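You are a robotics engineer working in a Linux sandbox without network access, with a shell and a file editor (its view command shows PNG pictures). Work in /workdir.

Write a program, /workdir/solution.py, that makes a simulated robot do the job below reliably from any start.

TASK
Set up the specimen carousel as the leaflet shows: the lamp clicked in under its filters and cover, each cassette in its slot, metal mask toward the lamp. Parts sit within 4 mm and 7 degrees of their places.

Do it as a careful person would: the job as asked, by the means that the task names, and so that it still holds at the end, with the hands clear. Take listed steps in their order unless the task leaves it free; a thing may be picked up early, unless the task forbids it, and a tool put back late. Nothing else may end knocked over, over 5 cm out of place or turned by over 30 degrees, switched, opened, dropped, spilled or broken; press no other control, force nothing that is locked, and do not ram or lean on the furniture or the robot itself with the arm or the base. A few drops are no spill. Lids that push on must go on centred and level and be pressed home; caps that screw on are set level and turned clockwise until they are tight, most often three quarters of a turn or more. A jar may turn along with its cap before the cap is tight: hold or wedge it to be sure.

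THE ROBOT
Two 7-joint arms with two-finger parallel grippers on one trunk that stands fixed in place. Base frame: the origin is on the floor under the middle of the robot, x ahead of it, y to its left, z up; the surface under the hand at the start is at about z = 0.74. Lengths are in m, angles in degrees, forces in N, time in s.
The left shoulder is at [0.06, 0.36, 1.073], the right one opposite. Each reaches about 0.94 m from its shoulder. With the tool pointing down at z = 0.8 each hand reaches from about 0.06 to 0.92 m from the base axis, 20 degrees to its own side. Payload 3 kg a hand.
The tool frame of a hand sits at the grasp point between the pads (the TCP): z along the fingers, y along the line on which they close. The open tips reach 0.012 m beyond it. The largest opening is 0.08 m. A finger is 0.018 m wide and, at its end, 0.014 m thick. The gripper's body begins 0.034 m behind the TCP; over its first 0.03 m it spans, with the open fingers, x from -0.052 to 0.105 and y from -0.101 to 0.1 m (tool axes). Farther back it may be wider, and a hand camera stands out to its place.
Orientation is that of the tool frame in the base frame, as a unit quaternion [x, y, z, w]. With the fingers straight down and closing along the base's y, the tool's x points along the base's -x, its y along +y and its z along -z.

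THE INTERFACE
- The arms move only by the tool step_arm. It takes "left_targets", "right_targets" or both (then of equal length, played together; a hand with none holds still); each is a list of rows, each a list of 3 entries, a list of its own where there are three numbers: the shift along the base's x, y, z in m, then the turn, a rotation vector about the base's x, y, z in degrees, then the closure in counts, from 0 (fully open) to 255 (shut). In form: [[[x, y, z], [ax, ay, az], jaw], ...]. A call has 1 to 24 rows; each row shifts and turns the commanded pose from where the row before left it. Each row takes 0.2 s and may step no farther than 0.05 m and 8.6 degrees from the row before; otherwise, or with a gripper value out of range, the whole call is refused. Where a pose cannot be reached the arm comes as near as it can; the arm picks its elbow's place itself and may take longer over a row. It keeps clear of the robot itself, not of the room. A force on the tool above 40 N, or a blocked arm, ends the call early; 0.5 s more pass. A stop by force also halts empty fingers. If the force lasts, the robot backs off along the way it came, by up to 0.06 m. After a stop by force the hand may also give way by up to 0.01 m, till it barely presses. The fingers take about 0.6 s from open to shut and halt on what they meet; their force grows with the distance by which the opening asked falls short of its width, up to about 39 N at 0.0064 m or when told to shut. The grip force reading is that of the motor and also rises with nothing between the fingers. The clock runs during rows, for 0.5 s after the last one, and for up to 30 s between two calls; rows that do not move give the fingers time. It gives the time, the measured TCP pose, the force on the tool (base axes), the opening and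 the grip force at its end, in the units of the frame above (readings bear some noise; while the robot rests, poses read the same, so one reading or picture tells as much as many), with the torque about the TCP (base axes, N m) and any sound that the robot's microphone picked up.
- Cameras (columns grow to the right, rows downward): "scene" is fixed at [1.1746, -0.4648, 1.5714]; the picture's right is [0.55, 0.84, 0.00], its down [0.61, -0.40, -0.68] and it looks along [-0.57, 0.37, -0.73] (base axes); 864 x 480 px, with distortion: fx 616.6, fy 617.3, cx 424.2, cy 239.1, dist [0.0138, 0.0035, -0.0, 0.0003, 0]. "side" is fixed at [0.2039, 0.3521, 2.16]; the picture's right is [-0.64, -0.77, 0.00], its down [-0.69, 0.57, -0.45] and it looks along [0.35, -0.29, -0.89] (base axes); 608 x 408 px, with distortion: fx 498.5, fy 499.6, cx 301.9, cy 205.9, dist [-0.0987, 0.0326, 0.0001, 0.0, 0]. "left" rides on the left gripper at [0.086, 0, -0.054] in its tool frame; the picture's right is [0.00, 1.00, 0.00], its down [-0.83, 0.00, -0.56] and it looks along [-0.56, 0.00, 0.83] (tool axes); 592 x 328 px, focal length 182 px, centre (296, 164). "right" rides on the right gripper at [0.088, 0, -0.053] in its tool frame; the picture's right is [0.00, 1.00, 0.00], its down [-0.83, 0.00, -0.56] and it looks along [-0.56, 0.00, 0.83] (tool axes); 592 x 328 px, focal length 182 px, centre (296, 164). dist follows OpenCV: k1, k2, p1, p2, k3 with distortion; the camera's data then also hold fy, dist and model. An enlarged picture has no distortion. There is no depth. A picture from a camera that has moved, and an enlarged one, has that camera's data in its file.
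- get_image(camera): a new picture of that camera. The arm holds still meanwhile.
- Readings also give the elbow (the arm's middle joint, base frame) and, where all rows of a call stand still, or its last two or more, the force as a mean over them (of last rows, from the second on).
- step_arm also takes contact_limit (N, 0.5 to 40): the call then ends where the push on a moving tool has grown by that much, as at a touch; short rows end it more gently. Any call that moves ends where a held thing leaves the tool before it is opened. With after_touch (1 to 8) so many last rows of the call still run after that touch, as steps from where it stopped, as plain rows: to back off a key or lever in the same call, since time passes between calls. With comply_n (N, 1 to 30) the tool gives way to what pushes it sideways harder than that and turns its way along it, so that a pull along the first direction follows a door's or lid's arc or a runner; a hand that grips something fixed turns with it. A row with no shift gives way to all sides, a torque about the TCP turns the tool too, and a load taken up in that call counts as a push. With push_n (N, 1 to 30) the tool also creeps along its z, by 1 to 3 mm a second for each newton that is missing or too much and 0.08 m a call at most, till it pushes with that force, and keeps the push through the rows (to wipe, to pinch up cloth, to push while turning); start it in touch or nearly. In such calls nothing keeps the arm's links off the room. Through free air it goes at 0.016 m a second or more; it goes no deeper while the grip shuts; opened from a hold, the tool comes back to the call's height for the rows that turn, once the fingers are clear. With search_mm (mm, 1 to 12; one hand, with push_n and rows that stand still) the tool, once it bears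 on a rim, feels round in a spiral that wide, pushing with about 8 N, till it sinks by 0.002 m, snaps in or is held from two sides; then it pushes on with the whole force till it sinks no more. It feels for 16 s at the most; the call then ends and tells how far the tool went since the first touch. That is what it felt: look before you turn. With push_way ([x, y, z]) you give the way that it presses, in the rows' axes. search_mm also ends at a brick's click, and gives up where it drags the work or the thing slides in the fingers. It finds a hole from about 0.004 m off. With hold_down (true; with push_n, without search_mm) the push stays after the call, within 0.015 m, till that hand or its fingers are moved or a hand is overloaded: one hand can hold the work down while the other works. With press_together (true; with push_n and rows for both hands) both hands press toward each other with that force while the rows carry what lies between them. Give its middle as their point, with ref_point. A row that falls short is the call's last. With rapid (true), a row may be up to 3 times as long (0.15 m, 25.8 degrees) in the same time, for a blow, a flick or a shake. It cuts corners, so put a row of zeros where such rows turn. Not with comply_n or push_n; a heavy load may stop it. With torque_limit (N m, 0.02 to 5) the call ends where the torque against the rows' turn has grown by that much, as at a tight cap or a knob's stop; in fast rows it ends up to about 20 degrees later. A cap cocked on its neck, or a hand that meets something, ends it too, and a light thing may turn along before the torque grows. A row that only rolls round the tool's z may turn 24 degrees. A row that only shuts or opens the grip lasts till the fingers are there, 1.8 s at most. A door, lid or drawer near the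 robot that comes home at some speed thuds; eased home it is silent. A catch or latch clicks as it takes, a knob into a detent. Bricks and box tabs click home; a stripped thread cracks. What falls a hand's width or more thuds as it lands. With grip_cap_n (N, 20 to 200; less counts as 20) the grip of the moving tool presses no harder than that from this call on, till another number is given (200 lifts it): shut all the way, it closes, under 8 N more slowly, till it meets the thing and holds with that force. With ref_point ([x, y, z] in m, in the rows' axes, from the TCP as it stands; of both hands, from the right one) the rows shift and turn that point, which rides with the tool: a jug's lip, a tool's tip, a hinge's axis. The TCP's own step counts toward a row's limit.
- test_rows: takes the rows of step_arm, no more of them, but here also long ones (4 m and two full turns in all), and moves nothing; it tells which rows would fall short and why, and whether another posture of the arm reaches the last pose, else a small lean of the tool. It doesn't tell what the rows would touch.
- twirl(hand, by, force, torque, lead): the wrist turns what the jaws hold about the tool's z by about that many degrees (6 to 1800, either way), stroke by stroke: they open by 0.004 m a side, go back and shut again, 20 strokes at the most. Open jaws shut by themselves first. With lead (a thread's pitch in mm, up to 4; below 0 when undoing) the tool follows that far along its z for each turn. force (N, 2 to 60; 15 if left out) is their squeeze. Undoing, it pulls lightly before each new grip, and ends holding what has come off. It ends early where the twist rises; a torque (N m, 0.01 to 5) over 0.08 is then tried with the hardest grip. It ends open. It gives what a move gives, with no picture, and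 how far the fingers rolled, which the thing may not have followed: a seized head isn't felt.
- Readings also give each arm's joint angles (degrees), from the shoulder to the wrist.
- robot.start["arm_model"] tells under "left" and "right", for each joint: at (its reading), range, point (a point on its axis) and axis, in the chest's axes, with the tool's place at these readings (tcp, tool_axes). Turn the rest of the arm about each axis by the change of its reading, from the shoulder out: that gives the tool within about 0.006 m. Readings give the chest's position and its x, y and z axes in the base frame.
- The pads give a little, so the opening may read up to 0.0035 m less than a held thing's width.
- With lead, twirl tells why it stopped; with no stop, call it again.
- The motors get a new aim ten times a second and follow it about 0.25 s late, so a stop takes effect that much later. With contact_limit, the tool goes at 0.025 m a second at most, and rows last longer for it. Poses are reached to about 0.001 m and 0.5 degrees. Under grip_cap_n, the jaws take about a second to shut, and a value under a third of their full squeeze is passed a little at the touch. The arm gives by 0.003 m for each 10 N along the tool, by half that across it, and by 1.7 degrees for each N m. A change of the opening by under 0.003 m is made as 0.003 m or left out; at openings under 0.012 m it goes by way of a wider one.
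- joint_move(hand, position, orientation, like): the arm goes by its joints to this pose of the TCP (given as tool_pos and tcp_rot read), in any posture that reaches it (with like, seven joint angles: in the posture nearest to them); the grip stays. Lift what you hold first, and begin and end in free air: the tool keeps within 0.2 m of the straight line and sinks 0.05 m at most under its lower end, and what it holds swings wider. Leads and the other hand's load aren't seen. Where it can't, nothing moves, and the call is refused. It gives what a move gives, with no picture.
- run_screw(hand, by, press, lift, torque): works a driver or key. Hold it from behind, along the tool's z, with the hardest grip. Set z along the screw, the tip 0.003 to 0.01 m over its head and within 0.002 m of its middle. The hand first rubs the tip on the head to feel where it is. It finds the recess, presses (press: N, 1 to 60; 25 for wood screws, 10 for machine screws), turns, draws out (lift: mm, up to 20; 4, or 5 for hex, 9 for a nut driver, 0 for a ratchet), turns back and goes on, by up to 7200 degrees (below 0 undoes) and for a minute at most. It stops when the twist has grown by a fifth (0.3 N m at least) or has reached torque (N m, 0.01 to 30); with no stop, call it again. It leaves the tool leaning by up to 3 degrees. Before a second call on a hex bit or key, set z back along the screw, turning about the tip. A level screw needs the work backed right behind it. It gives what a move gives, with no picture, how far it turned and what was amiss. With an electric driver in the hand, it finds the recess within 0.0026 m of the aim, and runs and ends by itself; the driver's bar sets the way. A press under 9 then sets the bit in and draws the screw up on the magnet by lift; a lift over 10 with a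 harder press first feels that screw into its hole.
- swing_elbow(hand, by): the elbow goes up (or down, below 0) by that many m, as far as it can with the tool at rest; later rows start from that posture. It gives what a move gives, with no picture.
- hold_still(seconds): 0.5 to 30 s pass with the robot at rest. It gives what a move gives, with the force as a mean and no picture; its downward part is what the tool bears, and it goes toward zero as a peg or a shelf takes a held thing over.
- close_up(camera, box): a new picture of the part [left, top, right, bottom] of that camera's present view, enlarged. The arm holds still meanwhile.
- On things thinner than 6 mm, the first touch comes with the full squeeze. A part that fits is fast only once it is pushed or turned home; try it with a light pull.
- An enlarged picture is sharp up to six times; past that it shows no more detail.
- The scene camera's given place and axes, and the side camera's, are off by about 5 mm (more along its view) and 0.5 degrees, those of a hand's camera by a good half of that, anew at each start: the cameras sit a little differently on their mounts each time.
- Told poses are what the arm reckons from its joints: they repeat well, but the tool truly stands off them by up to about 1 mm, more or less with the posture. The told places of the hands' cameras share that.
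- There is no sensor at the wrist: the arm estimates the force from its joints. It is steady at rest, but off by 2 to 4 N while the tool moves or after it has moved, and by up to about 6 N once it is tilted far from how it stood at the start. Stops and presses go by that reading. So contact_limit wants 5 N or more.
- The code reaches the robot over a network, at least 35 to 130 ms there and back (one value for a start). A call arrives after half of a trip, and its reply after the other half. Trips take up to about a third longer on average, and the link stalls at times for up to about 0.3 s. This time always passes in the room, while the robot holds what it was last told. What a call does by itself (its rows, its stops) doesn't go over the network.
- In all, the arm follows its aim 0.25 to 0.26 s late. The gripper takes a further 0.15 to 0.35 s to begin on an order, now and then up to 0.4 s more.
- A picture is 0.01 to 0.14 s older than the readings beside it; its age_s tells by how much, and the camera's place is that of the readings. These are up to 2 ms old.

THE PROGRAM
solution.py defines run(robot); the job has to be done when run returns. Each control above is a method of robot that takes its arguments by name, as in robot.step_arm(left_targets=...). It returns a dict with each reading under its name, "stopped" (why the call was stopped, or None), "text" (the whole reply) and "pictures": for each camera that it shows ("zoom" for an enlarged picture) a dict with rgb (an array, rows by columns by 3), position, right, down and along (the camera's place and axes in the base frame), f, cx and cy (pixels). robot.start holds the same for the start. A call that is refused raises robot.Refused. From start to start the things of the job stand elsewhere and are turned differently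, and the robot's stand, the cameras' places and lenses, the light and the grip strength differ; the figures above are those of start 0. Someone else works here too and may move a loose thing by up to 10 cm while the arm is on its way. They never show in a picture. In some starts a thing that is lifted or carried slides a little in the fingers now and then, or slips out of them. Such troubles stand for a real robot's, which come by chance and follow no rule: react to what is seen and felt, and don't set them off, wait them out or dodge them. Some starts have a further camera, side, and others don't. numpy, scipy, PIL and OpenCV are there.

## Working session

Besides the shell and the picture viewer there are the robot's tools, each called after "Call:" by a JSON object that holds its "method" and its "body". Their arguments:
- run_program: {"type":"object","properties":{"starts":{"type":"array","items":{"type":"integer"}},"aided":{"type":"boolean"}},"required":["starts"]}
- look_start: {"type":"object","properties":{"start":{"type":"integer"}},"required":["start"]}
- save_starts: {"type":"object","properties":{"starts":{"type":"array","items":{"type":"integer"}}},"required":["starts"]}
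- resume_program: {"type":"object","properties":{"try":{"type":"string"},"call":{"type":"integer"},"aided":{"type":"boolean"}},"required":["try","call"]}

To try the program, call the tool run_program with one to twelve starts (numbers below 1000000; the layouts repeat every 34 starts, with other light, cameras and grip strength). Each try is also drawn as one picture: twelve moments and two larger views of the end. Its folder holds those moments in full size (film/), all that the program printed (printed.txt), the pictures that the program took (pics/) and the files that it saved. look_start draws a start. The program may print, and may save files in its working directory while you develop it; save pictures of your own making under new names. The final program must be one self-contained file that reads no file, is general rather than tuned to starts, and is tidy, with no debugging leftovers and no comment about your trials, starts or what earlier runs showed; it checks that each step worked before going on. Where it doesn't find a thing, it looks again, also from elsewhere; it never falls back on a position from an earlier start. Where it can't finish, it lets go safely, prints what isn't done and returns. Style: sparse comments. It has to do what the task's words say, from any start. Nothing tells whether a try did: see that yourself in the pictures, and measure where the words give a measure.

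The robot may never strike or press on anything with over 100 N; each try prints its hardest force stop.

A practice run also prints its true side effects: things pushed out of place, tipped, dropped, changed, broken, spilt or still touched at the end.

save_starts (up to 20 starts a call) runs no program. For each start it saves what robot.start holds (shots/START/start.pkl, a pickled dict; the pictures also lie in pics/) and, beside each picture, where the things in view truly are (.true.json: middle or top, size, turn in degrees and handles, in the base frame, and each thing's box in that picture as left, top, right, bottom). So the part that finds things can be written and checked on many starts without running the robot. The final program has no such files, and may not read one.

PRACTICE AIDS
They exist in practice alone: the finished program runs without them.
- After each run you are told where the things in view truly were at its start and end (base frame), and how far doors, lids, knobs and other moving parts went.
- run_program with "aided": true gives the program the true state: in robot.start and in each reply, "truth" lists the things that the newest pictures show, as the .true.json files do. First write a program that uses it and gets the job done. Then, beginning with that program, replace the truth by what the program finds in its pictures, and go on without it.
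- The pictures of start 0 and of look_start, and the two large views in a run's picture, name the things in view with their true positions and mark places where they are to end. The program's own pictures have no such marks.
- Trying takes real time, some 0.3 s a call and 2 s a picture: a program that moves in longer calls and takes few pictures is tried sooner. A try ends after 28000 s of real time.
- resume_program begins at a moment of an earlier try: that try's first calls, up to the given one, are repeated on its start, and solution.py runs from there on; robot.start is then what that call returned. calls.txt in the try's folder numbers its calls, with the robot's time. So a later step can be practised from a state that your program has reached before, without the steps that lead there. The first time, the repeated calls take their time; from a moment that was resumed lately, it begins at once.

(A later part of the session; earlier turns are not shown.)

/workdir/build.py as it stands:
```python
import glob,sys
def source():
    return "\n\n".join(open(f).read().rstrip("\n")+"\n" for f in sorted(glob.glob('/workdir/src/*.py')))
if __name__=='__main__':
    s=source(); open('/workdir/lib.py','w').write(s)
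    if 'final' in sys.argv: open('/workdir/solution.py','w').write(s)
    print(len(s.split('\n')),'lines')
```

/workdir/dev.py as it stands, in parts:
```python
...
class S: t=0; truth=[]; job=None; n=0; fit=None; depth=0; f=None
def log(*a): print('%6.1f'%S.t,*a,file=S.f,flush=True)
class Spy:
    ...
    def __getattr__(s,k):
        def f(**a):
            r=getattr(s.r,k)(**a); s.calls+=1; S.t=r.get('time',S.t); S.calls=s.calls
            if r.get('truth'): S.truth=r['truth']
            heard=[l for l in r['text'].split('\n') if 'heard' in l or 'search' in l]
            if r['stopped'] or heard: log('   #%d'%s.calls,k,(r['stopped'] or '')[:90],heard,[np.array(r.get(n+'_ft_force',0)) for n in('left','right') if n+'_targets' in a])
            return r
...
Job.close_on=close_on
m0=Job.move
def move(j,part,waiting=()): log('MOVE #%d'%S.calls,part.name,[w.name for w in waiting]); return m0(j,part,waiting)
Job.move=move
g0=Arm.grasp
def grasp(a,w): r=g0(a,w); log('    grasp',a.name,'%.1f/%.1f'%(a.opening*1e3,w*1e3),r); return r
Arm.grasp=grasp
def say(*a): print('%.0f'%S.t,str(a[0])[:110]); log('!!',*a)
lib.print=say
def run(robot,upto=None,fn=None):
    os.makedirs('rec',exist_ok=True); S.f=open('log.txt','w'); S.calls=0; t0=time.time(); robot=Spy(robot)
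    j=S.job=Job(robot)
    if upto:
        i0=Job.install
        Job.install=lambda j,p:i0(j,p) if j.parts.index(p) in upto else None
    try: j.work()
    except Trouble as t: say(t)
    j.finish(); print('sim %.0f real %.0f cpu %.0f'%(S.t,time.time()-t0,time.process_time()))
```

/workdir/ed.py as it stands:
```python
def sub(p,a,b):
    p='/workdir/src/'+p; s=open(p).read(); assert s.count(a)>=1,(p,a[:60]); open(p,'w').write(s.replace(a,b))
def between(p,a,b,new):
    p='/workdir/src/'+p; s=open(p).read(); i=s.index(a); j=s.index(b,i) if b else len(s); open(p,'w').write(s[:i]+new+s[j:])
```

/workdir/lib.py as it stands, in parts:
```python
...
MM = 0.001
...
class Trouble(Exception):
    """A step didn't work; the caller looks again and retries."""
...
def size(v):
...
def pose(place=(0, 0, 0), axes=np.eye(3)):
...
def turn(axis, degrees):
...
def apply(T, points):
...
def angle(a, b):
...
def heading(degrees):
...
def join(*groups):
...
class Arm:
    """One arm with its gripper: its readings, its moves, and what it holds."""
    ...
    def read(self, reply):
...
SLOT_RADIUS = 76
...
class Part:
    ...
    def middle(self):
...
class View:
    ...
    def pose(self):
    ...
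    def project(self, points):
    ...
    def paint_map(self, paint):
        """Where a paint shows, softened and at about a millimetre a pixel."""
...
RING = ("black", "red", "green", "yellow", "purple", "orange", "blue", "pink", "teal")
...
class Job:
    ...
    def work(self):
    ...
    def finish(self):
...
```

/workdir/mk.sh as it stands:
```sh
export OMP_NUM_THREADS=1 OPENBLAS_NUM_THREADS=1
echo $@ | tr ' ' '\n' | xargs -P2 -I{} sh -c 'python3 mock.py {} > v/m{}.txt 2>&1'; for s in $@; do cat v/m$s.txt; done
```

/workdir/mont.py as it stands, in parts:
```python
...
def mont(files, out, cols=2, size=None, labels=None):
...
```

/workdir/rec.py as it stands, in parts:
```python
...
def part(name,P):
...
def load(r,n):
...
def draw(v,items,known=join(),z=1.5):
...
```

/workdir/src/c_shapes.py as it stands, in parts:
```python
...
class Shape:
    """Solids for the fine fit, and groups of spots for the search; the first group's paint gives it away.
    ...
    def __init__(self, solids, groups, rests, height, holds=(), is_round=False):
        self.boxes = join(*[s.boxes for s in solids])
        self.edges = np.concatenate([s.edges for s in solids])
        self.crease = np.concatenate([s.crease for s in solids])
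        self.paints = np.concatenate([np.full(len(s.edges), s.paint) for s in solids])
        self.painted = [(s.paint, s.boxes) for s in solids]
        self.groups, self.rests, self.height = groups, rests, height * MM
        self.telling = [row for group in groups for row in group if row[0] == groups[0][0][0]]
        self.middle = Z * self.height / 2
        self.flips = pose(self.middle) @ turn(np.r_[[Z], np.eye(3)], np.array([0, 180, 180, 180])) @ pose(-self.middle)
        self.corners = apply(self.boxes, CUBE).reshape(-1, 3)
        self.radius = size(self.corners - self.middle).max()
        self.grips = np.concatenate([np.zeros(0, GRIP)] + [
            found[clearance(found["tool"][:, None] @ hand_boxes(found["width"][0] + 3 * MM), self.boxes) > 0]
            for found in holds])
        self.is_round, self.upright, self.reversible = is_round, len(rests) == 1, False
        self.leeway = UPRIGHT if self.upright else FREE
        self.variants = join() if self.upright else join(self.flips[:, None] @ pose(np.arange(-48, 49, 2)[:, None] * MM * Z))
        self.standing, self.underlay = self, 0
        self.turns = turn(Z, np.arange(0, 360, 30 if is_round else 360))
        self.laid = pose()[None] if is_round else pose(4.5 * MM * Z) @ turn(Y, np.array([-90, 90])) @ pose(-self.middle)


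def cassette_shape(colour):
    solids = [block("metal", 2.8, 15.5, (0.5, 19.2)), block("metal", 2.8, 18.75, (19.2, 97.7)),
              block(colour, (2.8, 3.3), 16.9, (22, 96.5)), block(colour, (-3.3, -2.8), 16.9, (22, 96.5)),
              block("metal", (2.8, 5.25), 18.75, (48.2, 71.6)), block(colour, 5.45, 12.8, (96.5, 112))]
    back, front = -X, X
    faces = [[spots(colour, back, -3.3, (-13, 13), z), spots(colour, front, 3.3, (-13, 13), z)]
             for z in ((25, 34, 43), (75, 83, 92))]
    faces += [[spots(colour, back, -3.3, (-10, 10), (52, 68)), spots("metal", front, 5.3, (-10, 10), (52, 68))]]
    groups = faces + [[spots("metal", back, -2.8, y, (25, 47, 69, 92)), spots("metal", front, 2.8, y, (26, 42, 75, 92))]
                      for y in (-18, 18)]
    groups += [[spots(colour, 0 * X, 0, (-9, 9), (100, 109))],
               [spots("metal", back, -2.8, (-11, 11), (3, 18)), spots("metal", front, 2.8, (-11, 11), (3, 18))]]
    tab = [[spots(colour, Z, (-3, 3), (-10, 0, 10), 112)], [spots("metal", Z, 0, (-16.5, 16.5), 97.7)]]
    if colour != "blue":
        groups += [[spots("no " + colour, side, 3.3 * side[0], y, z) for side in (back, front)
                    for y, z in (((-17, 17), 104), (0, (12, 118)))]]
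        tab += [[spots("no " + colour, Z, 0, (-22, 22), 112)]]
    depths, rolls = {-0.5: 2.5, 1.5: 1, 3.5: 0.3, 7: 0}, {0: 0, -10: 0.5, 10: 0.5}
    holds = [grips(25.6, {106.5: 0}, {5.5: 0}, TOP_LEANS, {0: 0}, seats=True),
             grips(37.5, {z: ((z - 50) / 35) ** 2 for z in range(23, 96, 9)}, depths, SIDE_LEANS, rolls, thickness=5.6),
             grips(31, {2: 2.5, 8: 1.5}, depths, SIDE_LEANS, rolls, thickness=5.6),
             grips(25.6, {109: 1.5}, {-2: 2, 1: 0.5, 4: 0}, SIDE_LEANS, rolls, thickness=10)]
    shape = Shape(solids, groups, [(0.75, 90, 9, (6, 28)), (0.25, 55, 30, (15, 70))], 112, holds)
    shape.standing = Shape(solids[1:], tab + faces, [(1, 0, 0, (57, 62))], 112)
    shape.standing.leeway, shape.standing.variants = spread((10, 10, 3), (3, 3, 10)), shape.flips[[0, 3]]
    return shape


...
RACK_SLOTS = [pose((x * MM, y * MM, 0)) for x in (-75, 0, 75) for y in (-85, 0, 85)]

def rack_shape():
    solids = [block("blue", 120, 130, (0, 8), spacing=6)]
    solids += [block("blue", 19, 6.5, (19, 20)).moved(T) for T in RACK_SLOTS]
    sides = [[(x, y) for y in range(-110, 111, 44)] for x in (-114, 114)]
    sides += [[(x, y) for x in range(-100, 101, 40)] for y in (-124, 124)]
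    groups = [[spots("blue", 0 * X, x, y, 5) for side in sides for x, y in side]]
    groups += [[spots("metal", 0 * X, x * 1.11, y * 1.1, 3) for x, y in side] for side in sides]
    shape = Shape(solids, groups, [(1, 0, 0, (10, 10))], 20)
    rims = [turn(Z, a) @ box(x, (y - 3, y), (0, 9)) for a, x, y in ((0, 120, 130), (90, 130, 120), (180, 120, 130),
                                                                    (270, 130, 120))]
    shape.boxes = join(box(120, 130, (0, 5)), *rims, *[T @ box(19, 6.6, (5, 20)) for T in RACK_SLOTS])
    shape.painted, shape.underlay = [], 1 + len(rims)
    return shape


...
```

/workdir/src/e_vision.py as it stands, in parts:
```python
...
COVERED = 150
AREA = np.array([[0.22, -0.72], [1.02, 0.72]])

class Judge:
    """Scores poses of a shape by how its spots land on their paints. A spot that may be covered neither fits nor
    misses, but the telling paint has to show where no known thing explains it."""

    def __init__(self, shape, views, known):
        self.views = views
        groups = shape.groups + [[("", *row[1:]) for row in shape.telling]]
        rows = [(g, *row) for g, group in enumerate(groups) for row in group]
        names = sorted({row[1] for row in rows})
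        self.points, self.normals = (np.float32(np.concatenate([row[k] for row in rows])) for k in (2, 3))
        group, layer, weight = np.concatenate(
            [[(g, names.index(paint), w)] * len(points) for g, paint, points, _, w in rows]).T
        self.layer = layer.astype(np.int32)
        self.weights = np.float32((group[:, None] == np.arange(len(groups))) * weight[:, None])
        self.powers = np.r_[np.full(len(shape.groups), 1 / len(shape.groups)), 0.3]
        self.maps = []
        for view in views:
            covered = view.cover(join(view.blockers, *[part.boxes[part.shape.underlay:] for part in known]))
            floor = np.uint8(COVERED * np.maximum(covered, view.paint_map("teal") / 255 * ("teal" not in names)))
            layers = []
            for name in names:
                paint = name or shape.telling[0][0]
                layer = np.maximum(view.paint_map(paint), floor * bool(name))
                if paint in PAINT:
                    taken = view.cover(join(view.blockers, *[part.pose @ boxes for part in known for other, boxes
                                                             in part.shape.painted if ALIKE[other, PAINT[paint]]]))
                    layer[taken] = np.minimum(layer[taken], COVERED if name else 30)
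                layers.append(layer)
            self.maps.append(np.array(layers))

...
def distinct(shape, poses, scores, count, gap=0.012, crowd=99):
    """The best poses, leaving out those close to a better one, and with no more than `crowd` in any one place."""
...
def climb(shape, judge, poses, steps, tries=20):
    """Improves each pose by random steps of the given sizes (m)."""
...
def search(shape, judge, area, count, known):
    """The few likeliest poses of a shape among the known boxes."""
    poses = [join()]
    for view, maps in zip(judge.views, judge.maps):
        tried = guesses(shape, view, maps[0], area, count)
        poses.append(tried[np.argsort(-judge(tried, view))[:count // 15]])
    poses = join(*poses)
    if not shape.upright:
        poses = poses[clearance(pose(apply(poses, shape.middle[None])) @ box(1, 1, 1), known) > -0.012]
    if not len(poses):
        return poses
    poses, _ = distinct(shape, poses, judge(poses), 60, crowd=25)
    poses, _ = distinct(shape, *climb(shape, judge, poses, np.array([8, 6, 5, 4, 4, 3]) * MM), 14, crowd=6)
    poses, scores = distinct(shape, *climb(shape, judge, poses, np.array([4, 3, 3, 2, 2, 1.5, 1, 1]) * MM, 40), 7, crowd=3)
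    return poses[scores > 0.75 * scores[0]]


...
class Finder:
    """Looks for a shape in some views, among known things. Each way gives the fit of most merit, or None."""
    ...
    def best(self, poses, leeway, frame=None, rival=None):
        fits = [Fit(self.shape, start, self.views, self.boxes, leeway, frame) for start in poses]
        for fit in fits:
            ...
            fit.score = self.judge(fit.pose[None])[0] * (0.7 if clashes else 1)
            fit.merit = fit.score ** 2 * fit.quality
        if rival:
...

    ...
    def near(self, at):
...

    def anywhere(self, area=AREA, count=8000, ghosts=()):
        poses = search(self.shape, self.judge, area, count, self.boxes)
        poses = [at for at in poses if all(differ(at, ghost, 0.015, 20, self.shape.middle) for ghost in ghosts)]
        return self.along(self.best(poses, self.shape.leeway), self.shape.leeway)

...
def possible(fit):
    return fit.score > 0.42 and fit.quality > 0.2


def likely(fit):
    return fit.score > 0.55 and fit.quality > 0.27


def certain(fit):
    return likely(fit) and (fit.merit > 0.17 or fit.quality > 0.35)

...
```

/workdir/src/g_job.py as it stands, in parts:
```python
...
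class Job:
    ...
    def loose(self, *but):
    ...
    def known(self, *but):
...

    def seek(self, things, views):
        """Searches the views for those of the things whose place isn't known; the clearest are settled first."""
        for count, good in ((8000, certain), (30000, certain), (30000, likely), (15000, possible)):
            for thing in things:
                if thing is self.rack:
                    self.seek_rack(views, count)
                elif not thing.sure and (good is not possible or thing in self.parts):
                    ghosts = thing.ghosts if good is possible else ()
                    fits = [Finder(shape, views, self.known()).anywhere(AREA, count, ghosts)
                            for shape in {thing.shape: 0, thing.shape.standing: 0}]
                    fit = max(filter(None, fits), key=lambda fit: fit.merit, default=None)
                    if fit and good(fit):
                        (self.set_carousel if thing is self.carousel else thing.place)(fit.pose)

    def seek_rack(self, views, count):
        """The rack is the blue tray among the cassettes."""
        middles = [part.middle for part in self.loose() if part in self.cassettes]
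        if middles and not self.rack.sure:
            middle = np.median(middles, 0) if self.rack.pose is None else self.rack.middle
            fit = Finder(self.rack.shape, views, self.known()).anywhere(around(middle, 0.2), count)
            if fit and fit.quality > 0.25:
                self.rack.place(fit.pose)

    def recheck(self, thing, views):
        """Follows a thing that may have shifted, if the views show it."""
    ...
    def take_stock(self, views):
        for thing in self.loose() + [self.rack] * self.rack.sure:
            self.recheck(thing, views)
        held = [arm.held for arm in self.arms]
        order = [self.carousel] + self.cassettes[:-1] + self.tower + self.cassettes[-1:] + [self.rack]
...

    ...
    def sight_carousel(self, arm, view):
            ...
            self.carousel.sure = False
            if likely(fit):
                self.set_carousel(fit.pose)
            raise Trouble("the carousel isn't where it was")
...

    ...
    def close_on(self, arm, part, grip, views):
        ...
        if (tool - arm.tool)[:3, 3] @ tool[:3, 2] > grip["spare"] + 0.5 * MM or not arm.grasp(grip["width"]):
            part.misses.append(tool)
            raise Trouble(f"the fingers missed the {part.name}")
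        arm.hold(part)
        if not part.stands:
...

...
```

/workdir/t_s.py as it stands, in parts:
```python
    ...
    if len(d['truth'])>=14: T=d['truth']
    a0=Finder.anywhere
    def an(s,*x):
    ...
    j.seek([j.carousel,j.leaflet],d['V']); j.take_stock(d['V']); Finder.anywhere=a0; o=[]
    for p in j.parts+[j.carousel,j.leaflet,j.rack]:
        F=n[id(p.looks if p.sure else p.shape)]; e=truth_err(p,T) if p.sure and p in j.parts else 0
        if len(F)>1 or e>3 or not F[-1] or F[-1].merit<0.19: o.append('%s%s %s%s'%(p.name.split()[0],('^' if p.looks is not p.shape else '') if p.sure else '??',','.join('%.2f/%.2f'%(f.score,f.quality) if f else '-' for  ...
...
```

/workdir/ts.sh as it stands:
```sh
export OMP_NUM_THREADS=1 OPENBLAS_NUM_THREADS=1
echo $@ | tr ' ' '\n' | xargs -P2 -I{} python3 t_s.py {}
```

View /workdir/v/a.png

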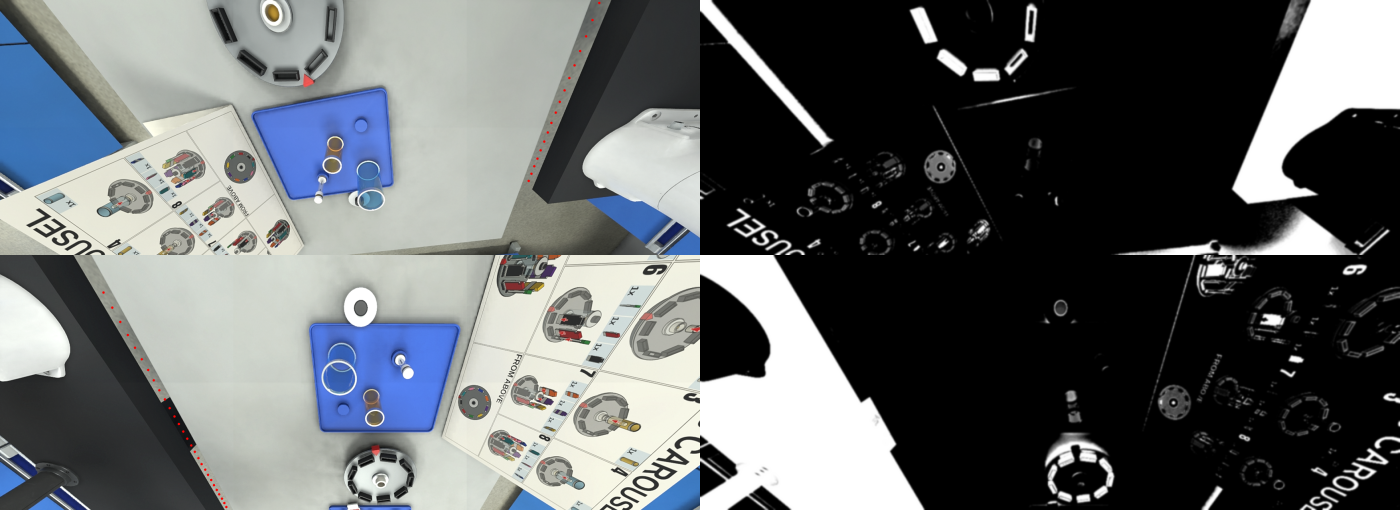

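```bash
cd /workdir; cat > /tmp/e4.py <<'E'
import sys; sys.path.insert(0,'/workdir')
from ed import *
V,G,C='e_vision.py','g_job.py','c_shapes.py'
sub(V,'AREA = np.array([[0.22,','AREA = np.array([[0.28,')
sub(V,'''                    layer[taken] = np.minimum(layer[taken], COVERED if name else 30)
''','''                    if not name and paint != "blue":
                        taken |= cv2.dilate(cv2.blur(layer, (121, 121)), np.ones((61, 61))) > 170
                    layer[taken] = np.minimum(layer[taken], COVERED if name else 30)
''')
sub(V,'''but the telling paint has to show where no known thing explains it."""''','''but the telling paint has to show where no known thing and no large patch of it explains it."""''')
sub(V,'''    poses, _ = distinct(shape, poses, judge(poses), 60, crowd=25)
    poses, _ = distinct(shape, *climb(shape, judge, poses, np.array([8, 6, 5, 4, 4, 3]) * MM), 14, crowd=6)
    poses, scores = distinct(shape, *climb(shape, judge, poses, np.array([4, 3, 3, 2, 2, 1.5, 1, 1]) * MM, 40), 7, crowd=3)
    return poses[scores > 0.75 * scores[0]]''','''    kept = 6 + count // 5000
    poses, _ = distinct(shape, poses, judge(poses), 9 * kept, crowd=25)
    poses, _ = distinct(shape, *climb(shape, judge, poses, np.array([8, 6, 5, 4, 4, 3]) * MM), 2 * kept, crowd=6)
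    poses, scores = climb(shape, judge, poses, np.array([4, 3, 3, 2, 2, 1.5, 1, 1]) * MM, 40)
    poses, scores = distinct(shape, poses, scores, kept, crowd=3)
    return poses[scores > 0.7 * scores[0]]''')
sub(V,'''count=8000, ghosts=()):
        poses = search(self.shape, self.judge, area, count, self.boxes)
''','''count=8000, ghosts=(), hints=()):
        poses = search(self.shape, self.judge, area, count, self.boxes)
        if len(hints):
            poses = join(poses, hints[np.argsort(-self.judge(hints))[:2]])
''')
sub(C,'''

def rack_shape():''','''RACK_STANDS = join([T @ pose(5 * MM * Z) @ turn(Z, a) for T in RACK_SLOTS for a in (-90, 90)])


def rack_shape():''')
sub(G,'''                    fits = [Finder(shape, views, self.known()).anywhere(AREA, count, ghosts)
                            for shape in {thing.shape: 0, thing.shape.standing: 0}]
''','''                    fits = [Finder(thing.shape, views, self.known()).anywhere(AREA, count, ghosts)]
                    if thing in self.cassettes and not (fits[0] and certain(fits[0])):
                        hints = self.rack.pose @ RACK_STANDS if self.rack.sure else ()
                        fits += [Finder(thing.shape.standing, views, self.known()).anywhere(AREA, 8000, ghosts, hints)]
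''')
sub(V,'''def likely(fit):
    return fit.score > 0.55 and fit.quality > 0.27


def certain(fit):
    return likely(fit) and (fit.merit > 0.17 or fit.quality > 0.35)''','''def likely(fit):
    return fit.score > 0.55 and fit.quality > 0.24


def certain(fit):
    return fit.score > 0.55 and (fit.quality > 0.35 or fit.quality > 0.27 and fit.merit > 0.17)''')
sub(G,'''            if likely(fit):
                self.set_carousel''','''            if fit and likely(fit):
                self.set_carousel''')
s=open('/workdir/t_s.py').read()
s=s.replace("F=n[id(p.looks if p.sure else p.shape)];","F=n.get(id(p.looks if p.sure else p.shape)) or n[id(p.shape)];")
open('/workdir/t_s.py','w').write(s)
E
python3 /tmp/e4.py && python3 build.py && sh ts.sh 012_start5 012_start2 012_start0 012_start23 D1 D9 011 D0
```

```text
1904 lines
012_start2 38s wide?? 0.58/0.05,0.40/0.10,0.56/0.06,0.57/0.05 | yellow 0.70/0.39 | blue 0.72/0.25,0.88/0.58
012_start5 61s wide 0.62/0.47 | green^ 0.64/0.31,0.67/0.31,0.67/0.31 | black^ 0.56/0.23,0.68/0.30,0.68/0.30 | teal^ 0.62/0.25,0.65/0.25,0.64/0.25 | blue?? 0.77/0.20,0.77/0.20,0.77/0.19,0.77/0.19
012_start0 20s wide 0.58/0.43 | rack 0.56/0.36
D1 25s wide?? 0.54/0.06,0.53/0.06,0.55/0.06,0.55/0.06 | black 0.61/0.08,0.82/0.63 | pink^ 0.63/0.39
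012_start23 28s wide?? 0.44/0.10,0.58/0.06,0.44/0.10,0.44/0.10 | blue 0.79/0.20,0.55/0.38 ERR42
D9 21s wide?? 0.57/0.07,0.57/0.05,0.58/0.04,0.58/0.05 | purple^ 0.60/0.36
011 25s wide?? 0.56/0.04,0.41/0.08,0.57/0.04,0.56/0.04 | blue 0.78/0.22,0.95/0.57 | rack 0.65/0.36
D0 15s wide 0.56/0.43 | rack 0.56/0.36
```

```bash
cd /workdir; python3 - <<'E'
import sys; sys.path.insert(0,'/workdir')
from ed import *
sub('e_vision.py','if not name and paint != "blue":','if not name and paint in ("black", "ink", "teal"):')
E
python3 build.py; cat > t_blue.py <<'E'
from rec import *
import sys,time
c=sys.argv[1]; ims=[]
for r in sys.argv[2:]:
    d=load(r,1); s=int(r.split('start')[1])%34
    W,_,_=pickle.load(open('data/%d.world'%s,'rb')); P=W['rack']
    def show(tag,t,sh): print('  ',tag,t.score.round(2),t.quality.round(2),t.count,apply(t.pose,sh.middle).round(3),angle(t.pose[:3,2],Z).round(1))
    p=part(c+' cassette',None); K=[k for k in d['K'] if k.name!=p.name and k.name!='rack']+[part('rack',P)]
    sh=p.shape; f=Finder(sh,d['V'],K); print(r)
    t=f.near(W[p.name]); show('true',t,sh)
    F=[f.best([h],sh.leeway) for h in search(sh,f.judge,AREA,8000,f.boxes)]
    for g in F: show('cand',g,sh)
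    v=sorted(d['V'],key=lambda v:-f.judge(t.pose[None],v)[0])[:2]
    for v in v:
        im=draw(v,[(sh,g.pose) for g in F[:3]],f.boxes,1); c0=v.project(apply(t.pose,sh.middle[None]))[0].astype(int); x=np.clip(c0[0]-200,0,im.shape[1]-400); y=np.clip(c0[1]-150,0,im.shape[0]-300)
        m=cv2.cvtColor(cv2.resize(v.paint_map(c),im.shape[1::-1]),cv2.COLOR_GRAY2BGR); m[...,2]=cv2.resize(v.paint_map('metal'),im.shape[1::-1])
        ims+=[im[y:y+300,x:x+400],m[y:y+300,x:x+400]]
mont(ims,'v/a.png',4,(400,300),['']*len(ims))
E
python3 t_blue.py blue 012_start5 012_start23
```

```text
1904 lines
012_start5
   true 0.75 0.58 736 [ 0.71 -0.3   0.75] 89.8
   cand 0.55 0.14 1022 [ 0.78 -0.15  0.75] 88.3
   cand 0.53 0.28 634 [ 0.67 -0.17  0.75] 92.7
   cand 0.76 0.19 861 [0.57 0.33 0.75] 90.9
   cand 0.54 0.1 1071 [ 0.78 -0.15  0.75] 83.4
   cand 0.52 0.19 818 [ 0.69 -0.15  0.75] 89.7
   cand 0.72 0.15 1024 [0.8  0.33 0.75] 89.2
   cand 0.68 0.15 1216 [0.57 0.17 0.74] 91.0
012_start23
   true 0.51 0.31 781 [ 0.63 -0.21  0.75] 95.1
   cand 0.5 0.15 1073 [ 0.52 -0.12  0.74] 84.0
   cand 0.78 0.16 1066 [0.72 0.21 0.75] 89.8
   cand 0.55 0.28 551 [ 0.62 -0.22  0.75] 92.0
   cand 0.55 0.2 1012 [ 0.73 -0.1   0.75] 89.1
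   cand 0.54 0.1 1108 [ 0.53 -0.12  0.76] 68.8
   cand 0.78 0.62 905 [ 0.67 -0.2   0.75] 89.5
   cand 0.51 0.07 932 [0.72 0.29 0.75] 91.5
```

View /workdir/v/a.png

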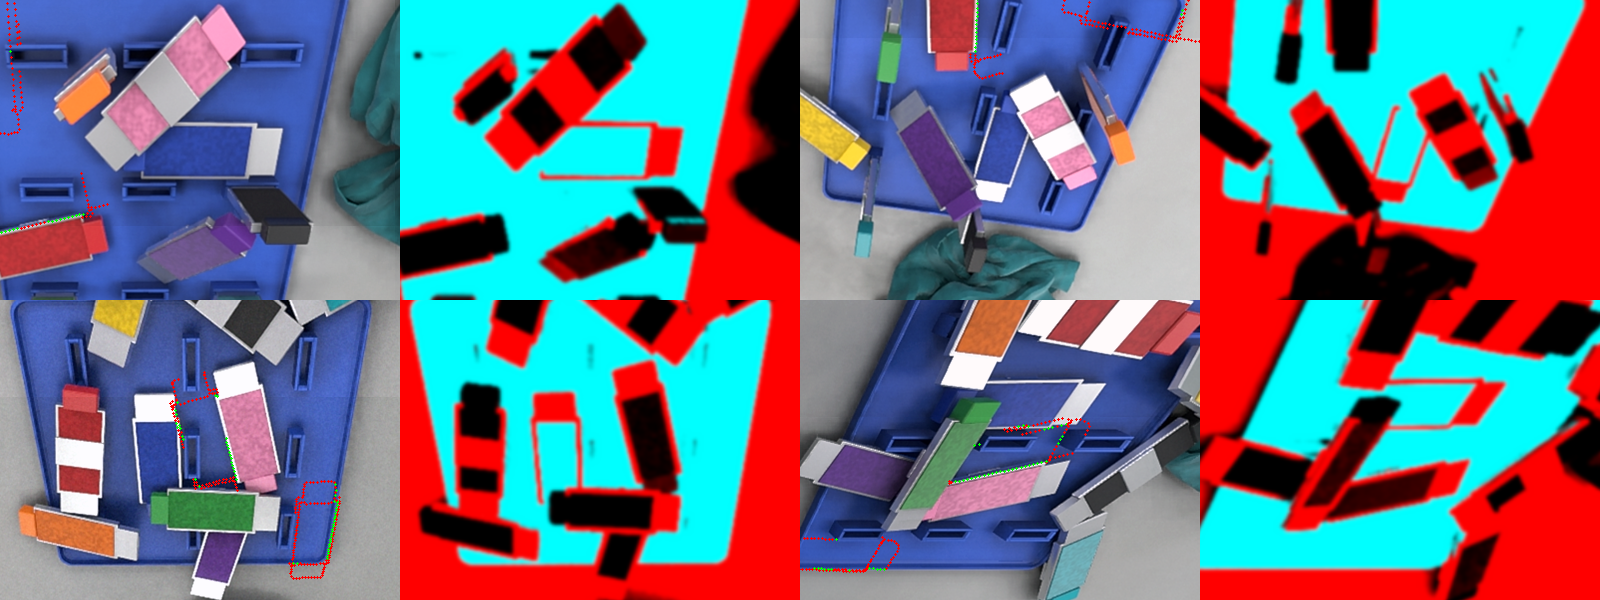

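```bash
cd /workdir; cat > /tmp/e5.py <<'E'
import sys; sys.path.insert(0,'/workdir')
from ed import *
V,G,C='e_vision.py','g_job.py','c_shapes.py'
sub(V,'''                    if not name and paint in ("black", "ink", "teal"):
                        taken |= cv2.dilate(cv2.blur(layer, (121, 121)), np.ones((61, 61))) > 170
''','''                    if not name and paint in ("black", "ink", "teal", "metal"):
                        taken |= cv2.dilate(cv2.blur(layer, (121, 121)), np.ones((61, 61))) > 170
                        taken = cv2.dilate(np.uint8(taken), np.ones((5, 5))) > 0 if paint == "metal" else taken
''')
sub(V,'fit.merit = fit.score ** 2 * fit.quality','fit.merit = fit.score ** 2 * fit.quality * min(1, fit.quality / 0.3) ** 2')
sub(V,'''    return fit.score > 0.42 and fit.quality > 0.2
''','''    return fit.score > 0.42 and fit.quality > 0.2 or fit.quality > 0.42
''')
sub(V,'fit.score > 0.55 and (fit.quality > 0.35 or fit.quality > 0.27 and fit.merit > 0.17)','fit.score > 0.55 and fit.quality > 0.29 and fit.merit > 0.125')
sub(C,'''        self.standing, self.underlay = self, 0
''','''        self.standing, self.guises, self.underlay = self, [self], 0
''')
sub(C,'''    shape = Shape(solids, groups, [(0.75, 90, 9, (6, 28)), (0.25, 55, 30, (15, 70))], 112, holds)
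''','''    shape = Shape(solids, groups, [(0.75, 90, 9, (6, 28)), (0.25, 55, 30, (15, 70))], 112, holds)
    if colour == "blue":
        shape.guises.append(Shape(solids, groups[3:] + faces, shape.rests, 112))  # on a blue tray its metal tells
''')
sub(C,'''shape.flips[[0, 3]]
''','''shape.flips[[0, 3]]
    shape.guises.append(shape.standing)
''')
between(G,'    def seek(self','    def seek_rack(','''    def seek(self, things, views):
        """Searches the views for those of the things whose place isn't known; the clearest are settled first."""
        for count, good in ((8000, certain), (24000, certain), (24000, likely), (8000, possible)):
            for thing in things:
                if thing is self.rack:
                    self.seek_rack(views, count)
                elif not thing.sure and (good is not possible or thing in self.parts):
                    fit = self.likeliest(thing, views, count, thing.ghosts if good is possible else ())
                    if fit and good(fit):
                        (self.set_carousel if thing is self.carousel else thing.place)(fit.pose)

    def likeliest(self, thing, views, count, ghosts):
        best = None
        for shape in thing.shape.guises:
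            hints = join([] if thing.pose is None else thing.pose)
            if thing in self.cassettes and shape.upright and self.rack.sure:
                hints = join(hints, self.rack.pose @ RACK_STANDS)
            if not best or best.merit < 0.2:
                fit = Finder(shape, views, self.known()).anywhere(AREA, count, ghosts, hints)
                best = max(filter(None, (best, fit)), key=lambda fit: fit.merit, default=None)
        return best

''')
sub(G,'''        for thing in self.loose() + [self.rack] * self.rack.sure:
            self.recheck(thing, views)
''','''        for thing in self.loose() + [self.rack]:
            if thing.sure:
                self.recheck(thing, views)
''')
sub(G,'''            part.misses.append(tool)
            raise Trouble(f"the fingers''','''            part.misses.append(tool)
            part.sure = len(part.misses) % 3 > 0
            raise Trouble(f"the fingers''')
s=open('/workdir/t_s.py').read()
i=s.index("    a0=Finder.anywhere"); j=s.index("    for p in j.parts+")
s=s[:i]+'''    def lk(t,*x):
        f=Job.likeliest(j,t,*x); n.setdefault(t,[]).append(f); return f
    j.likeliest=lk
    j.seek([j.carousel,j.leaflet],d['V']); j.take_stock(d['V']); o=[] if j.rack.sure else ['NO RACK']
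'''+s[j:].replace("+[j.carousel,j.leaflet,j.rack]","+[j.carousel,j.leaflet]").replace("F=n.get(id(p.looks if p.sure else p.shape)) or n[id(p.shape)];","F=n[p];").replace("<0.19","<0.15")
open('/workdir/t_s.py','w').write(s)
E
python3 /tmp/e5.py && python3 build.py && sh ts.sh 012_start5 012_start2 012_start0 012_start23 D1 D9 011 D2
```

```text
1916 lines
012_start2 18s 
012_start5 30s green^ 0.64/0.31 | black^ 0.57/0.23,0.63/0.30,0.64/0.30 | teal^ 0.62/0.25,0.65/0.26,0.65/0.26
012_start0 15s wide 0.57/0.45
012_start23 16s 
D1 18s black 0.61/0.08,0.82/0.63
D9 15s 
011 14s 
D2 16s 
```

```bash
cd /workdir; python3 - <<'E'
s=open('dev.py').read()
s=s.replace('''            r=getattr(s.r,k)(**a); s.calls+=1;''','''            try: r=getattr(s.r,k)(**a)
            except s.Refused as e:
                log('   REFUSED',k,str(e)[:50],a.get('hand'),np.array(a.get('position',0))*100,np.array(a.get('like',0)),'from',[np.degrees(x.q) for x in S.job.arms]); raise
            s.calls+=1;''')
i=s.index("m0=Job.move")
s=s[:i]+'''m0=Job.move
def move(j,part,waiting=()):
    log('MOVE #%d'%S.calls,part.name,[w.name for w in waiting])
    st=dict(things={p.name:(p.pose,p.sure,p.seated,p.last_seen,p.misses,p.ghosts) for p in j.things},cloth=j.cloth,clutter=j.clutter,surveys=j.surveys,
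        arms=[(a.jaw,a.shut,a.held and a.held.name,a.grip,a.width,a.camera.offset,a.camera.gain) for a in j.arms])
    if not os.path.exists('rec/state%d'%S.calls): pickle.dump(st,open('rec/state%d'%S.calls,'wb'))
    return m0(j,part,waiting)
Job.move=move
def restore(j,st):
    for p in j.things: p.pose,p.sure,p.seated,p.last_seen,p.misses,p.ghosts=st['things'][p.name]
    j.cloth,j.clutter,j.surveys=st['cloth'],st['clutter'],st['surveys']
    for a,x in zip(j.arms,st['arms']):
        a.jaw,a.shut,h,a.grip,a.width,a.camera.offset,a.camera.gain=x; a.held=next((p for p in j.parts if p.name==h),None)
g0=Arm.grasp
def grasp(a,w): r=g0(a,w); log('    grasp',a.name,'%.1f/%.1f'%(a.opening*1e3,w*1e3),r); return r
Arm.grasp=grasp
w0=lib.way_out
def way_out(a,f):
    r=w0(a,f)
    if r[1].any(): log('    way_out',r[0]*1e3,r[1]*1e3)
    return r
lib.way_out=way_out
class Enough(Exception): pass
def say(*a):
    log('!!',*a); S.troubles.append('%.0f %s'%(S.t,str(a[0])[4:52]))
    if len(S.troubles)==S.cap or S.t>S.t0+1500 and len(S.troubles)<S.cap: S.cap=0; raise Enough
lib.print=say
def verdict(robot):
    T={}
    for c in('scene','side'):
        try: robot.get_image(camera=c)
        except robot.Refused: continue
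        if len(S.truth)>len(T): T=S.truth
    if not T: return ''
    c=[t for t in T if 'carousel' in t['name']][0]; C=np.array(c['centre']); cas=[t for t in T if 'cassette' in t['name']]; o=[]; worst=[0,0]
    rows=[(col,C+SLOT_RADIUS*MM*heading(c['yaw']-70+40*k)-1.5*MM*heading(c['yaw']-90)+61*MM*Z,c['yaw']-160+40*k,cas[k:k+1] if len(cas)==9 else cas) for k,col in enumerate(RING)]
    rows+=[(n,C-1.5*MM*heading(c['yaw']-90)+z*MM*Z,None,[t for t in T if n in t['name']]) for n,z in(('xenon',61),('narrow',60.5),('wide',61.5),('cover',124))]
    for n,p,yaw,cand in rows:
        if not cand: o.append(n+' unseen'); continue
        t=min(cand,key=lambda t:size(p-t['centre'])); e=size(p-t['centre'])*1e3; a=max(t.get('tilt',0),0 if yaw is None else abs((t['yaw']-yaw+180)%360-180))
        if e>3 or a>4.5: o.append('%s %.1fmm %ddeg'%(n,e,a))
    return 'OFF: '+', '.join(o) if o else 'ALL IN PLACE'
def run(robot,upto=None,state=None,cap=9):
    os.makedirs('rec',exist_ok=True); S.f=open('log.txt','w'); S.calls=0; t0=time.time(); robot=Spy(robot); S.troubles=[]; S.cap=cap; S.t0=S.t=robot.start.get('time',0)
    if state:
        import re; first=pickle.load(open('/workdir/runs/%s/rec/start'%state[0],'rb')); robot.start={**first,**{k:v for k,v in robot.start.items() if k not in('pictures','arm_model')}}
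    pickle.dump({k:v for k,v in robot.start.items()},open('rec/start','wb'))
    j=S.job=Job(robot)
    if state: restore(j,pickle.load(open('/workdir/runs/%s/rec/state%d'%state,'rb'))); j.begin=lambda:None
    if upto:
        i0=Job.install
        Job.install=lambda j,p:i0(j,p) if j.parts.index(p) in upto else None
    try: j.work()
    except (Trouble,Enough) as t: log('STOP',repr(t))
    except Exception: log(traceback.format_exc()); print('CRASH',traceback.format_exc(limit=-1)[-200:])
    S.cap=0; j.finish(); v=verdict(robot); log(v)
    print('sim %.0f real %.0f cpu %.0f troubles %d'%(S.t,time.time()-t0,time.process_time(),len(S.troubles)-1),v[:150])
'''
s=s.replace("if len(S.troubles)==S.cap or S.t>S.t0+1500 and len(S.troubles)<S.cap:","if S.cap and (len(S.troubles)>=S.cap or S.t>S.t0+1500):")
open('dev.py','w').write(s)
E
cat > solution.py <<'E'
import sys; sys.path.insert(0,'/workdir')
import dev
def run(robot): dev.run(robot)
E
sh mk.sh 0 2 5 23
```

```text
0 sim 610 cpu 32 calls 361 jm 89 lamp:L. narrow:L. wide:R. cover:L. green:R>. red:R>. black:R3.2>. orange:R>. purple:R14.2x_ purple:L>. yellow:R>. teal:R>. pink:R>. blue:R>. [The carousel is set up.]
2 sim 543 cpu 32 calls 329 jm 76 lamp:R. narrow:R. wide:R. cover:R. green:L>. red:R3.6>. black:R>. orange:L>. purple:R. yellow:L>. teal:L3.6>. pink:L3.0>. blue:L>. [The carousel is set up.]
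5 sim 474 cpu 16 calls 284 jm 59 lamp:L. narrow:L. wide:L. cover:L. green:L. red:R>. black:R. orange:R. purple:R. yellow:L>. teal:R. pink:R>. blue:R>. [The carousel is set up.]
23 sim 611 cpu 27 calls 374 jm 88 lamp:L. narrow:L. wide:L. cover:L. green:L>. red:R>. yellow:R_ black:R>. orange:R>. purple:L>. yellow:L>. teal:R>. blue:R_ pink:R>. blue:R>. [The carousel is set up.]
```

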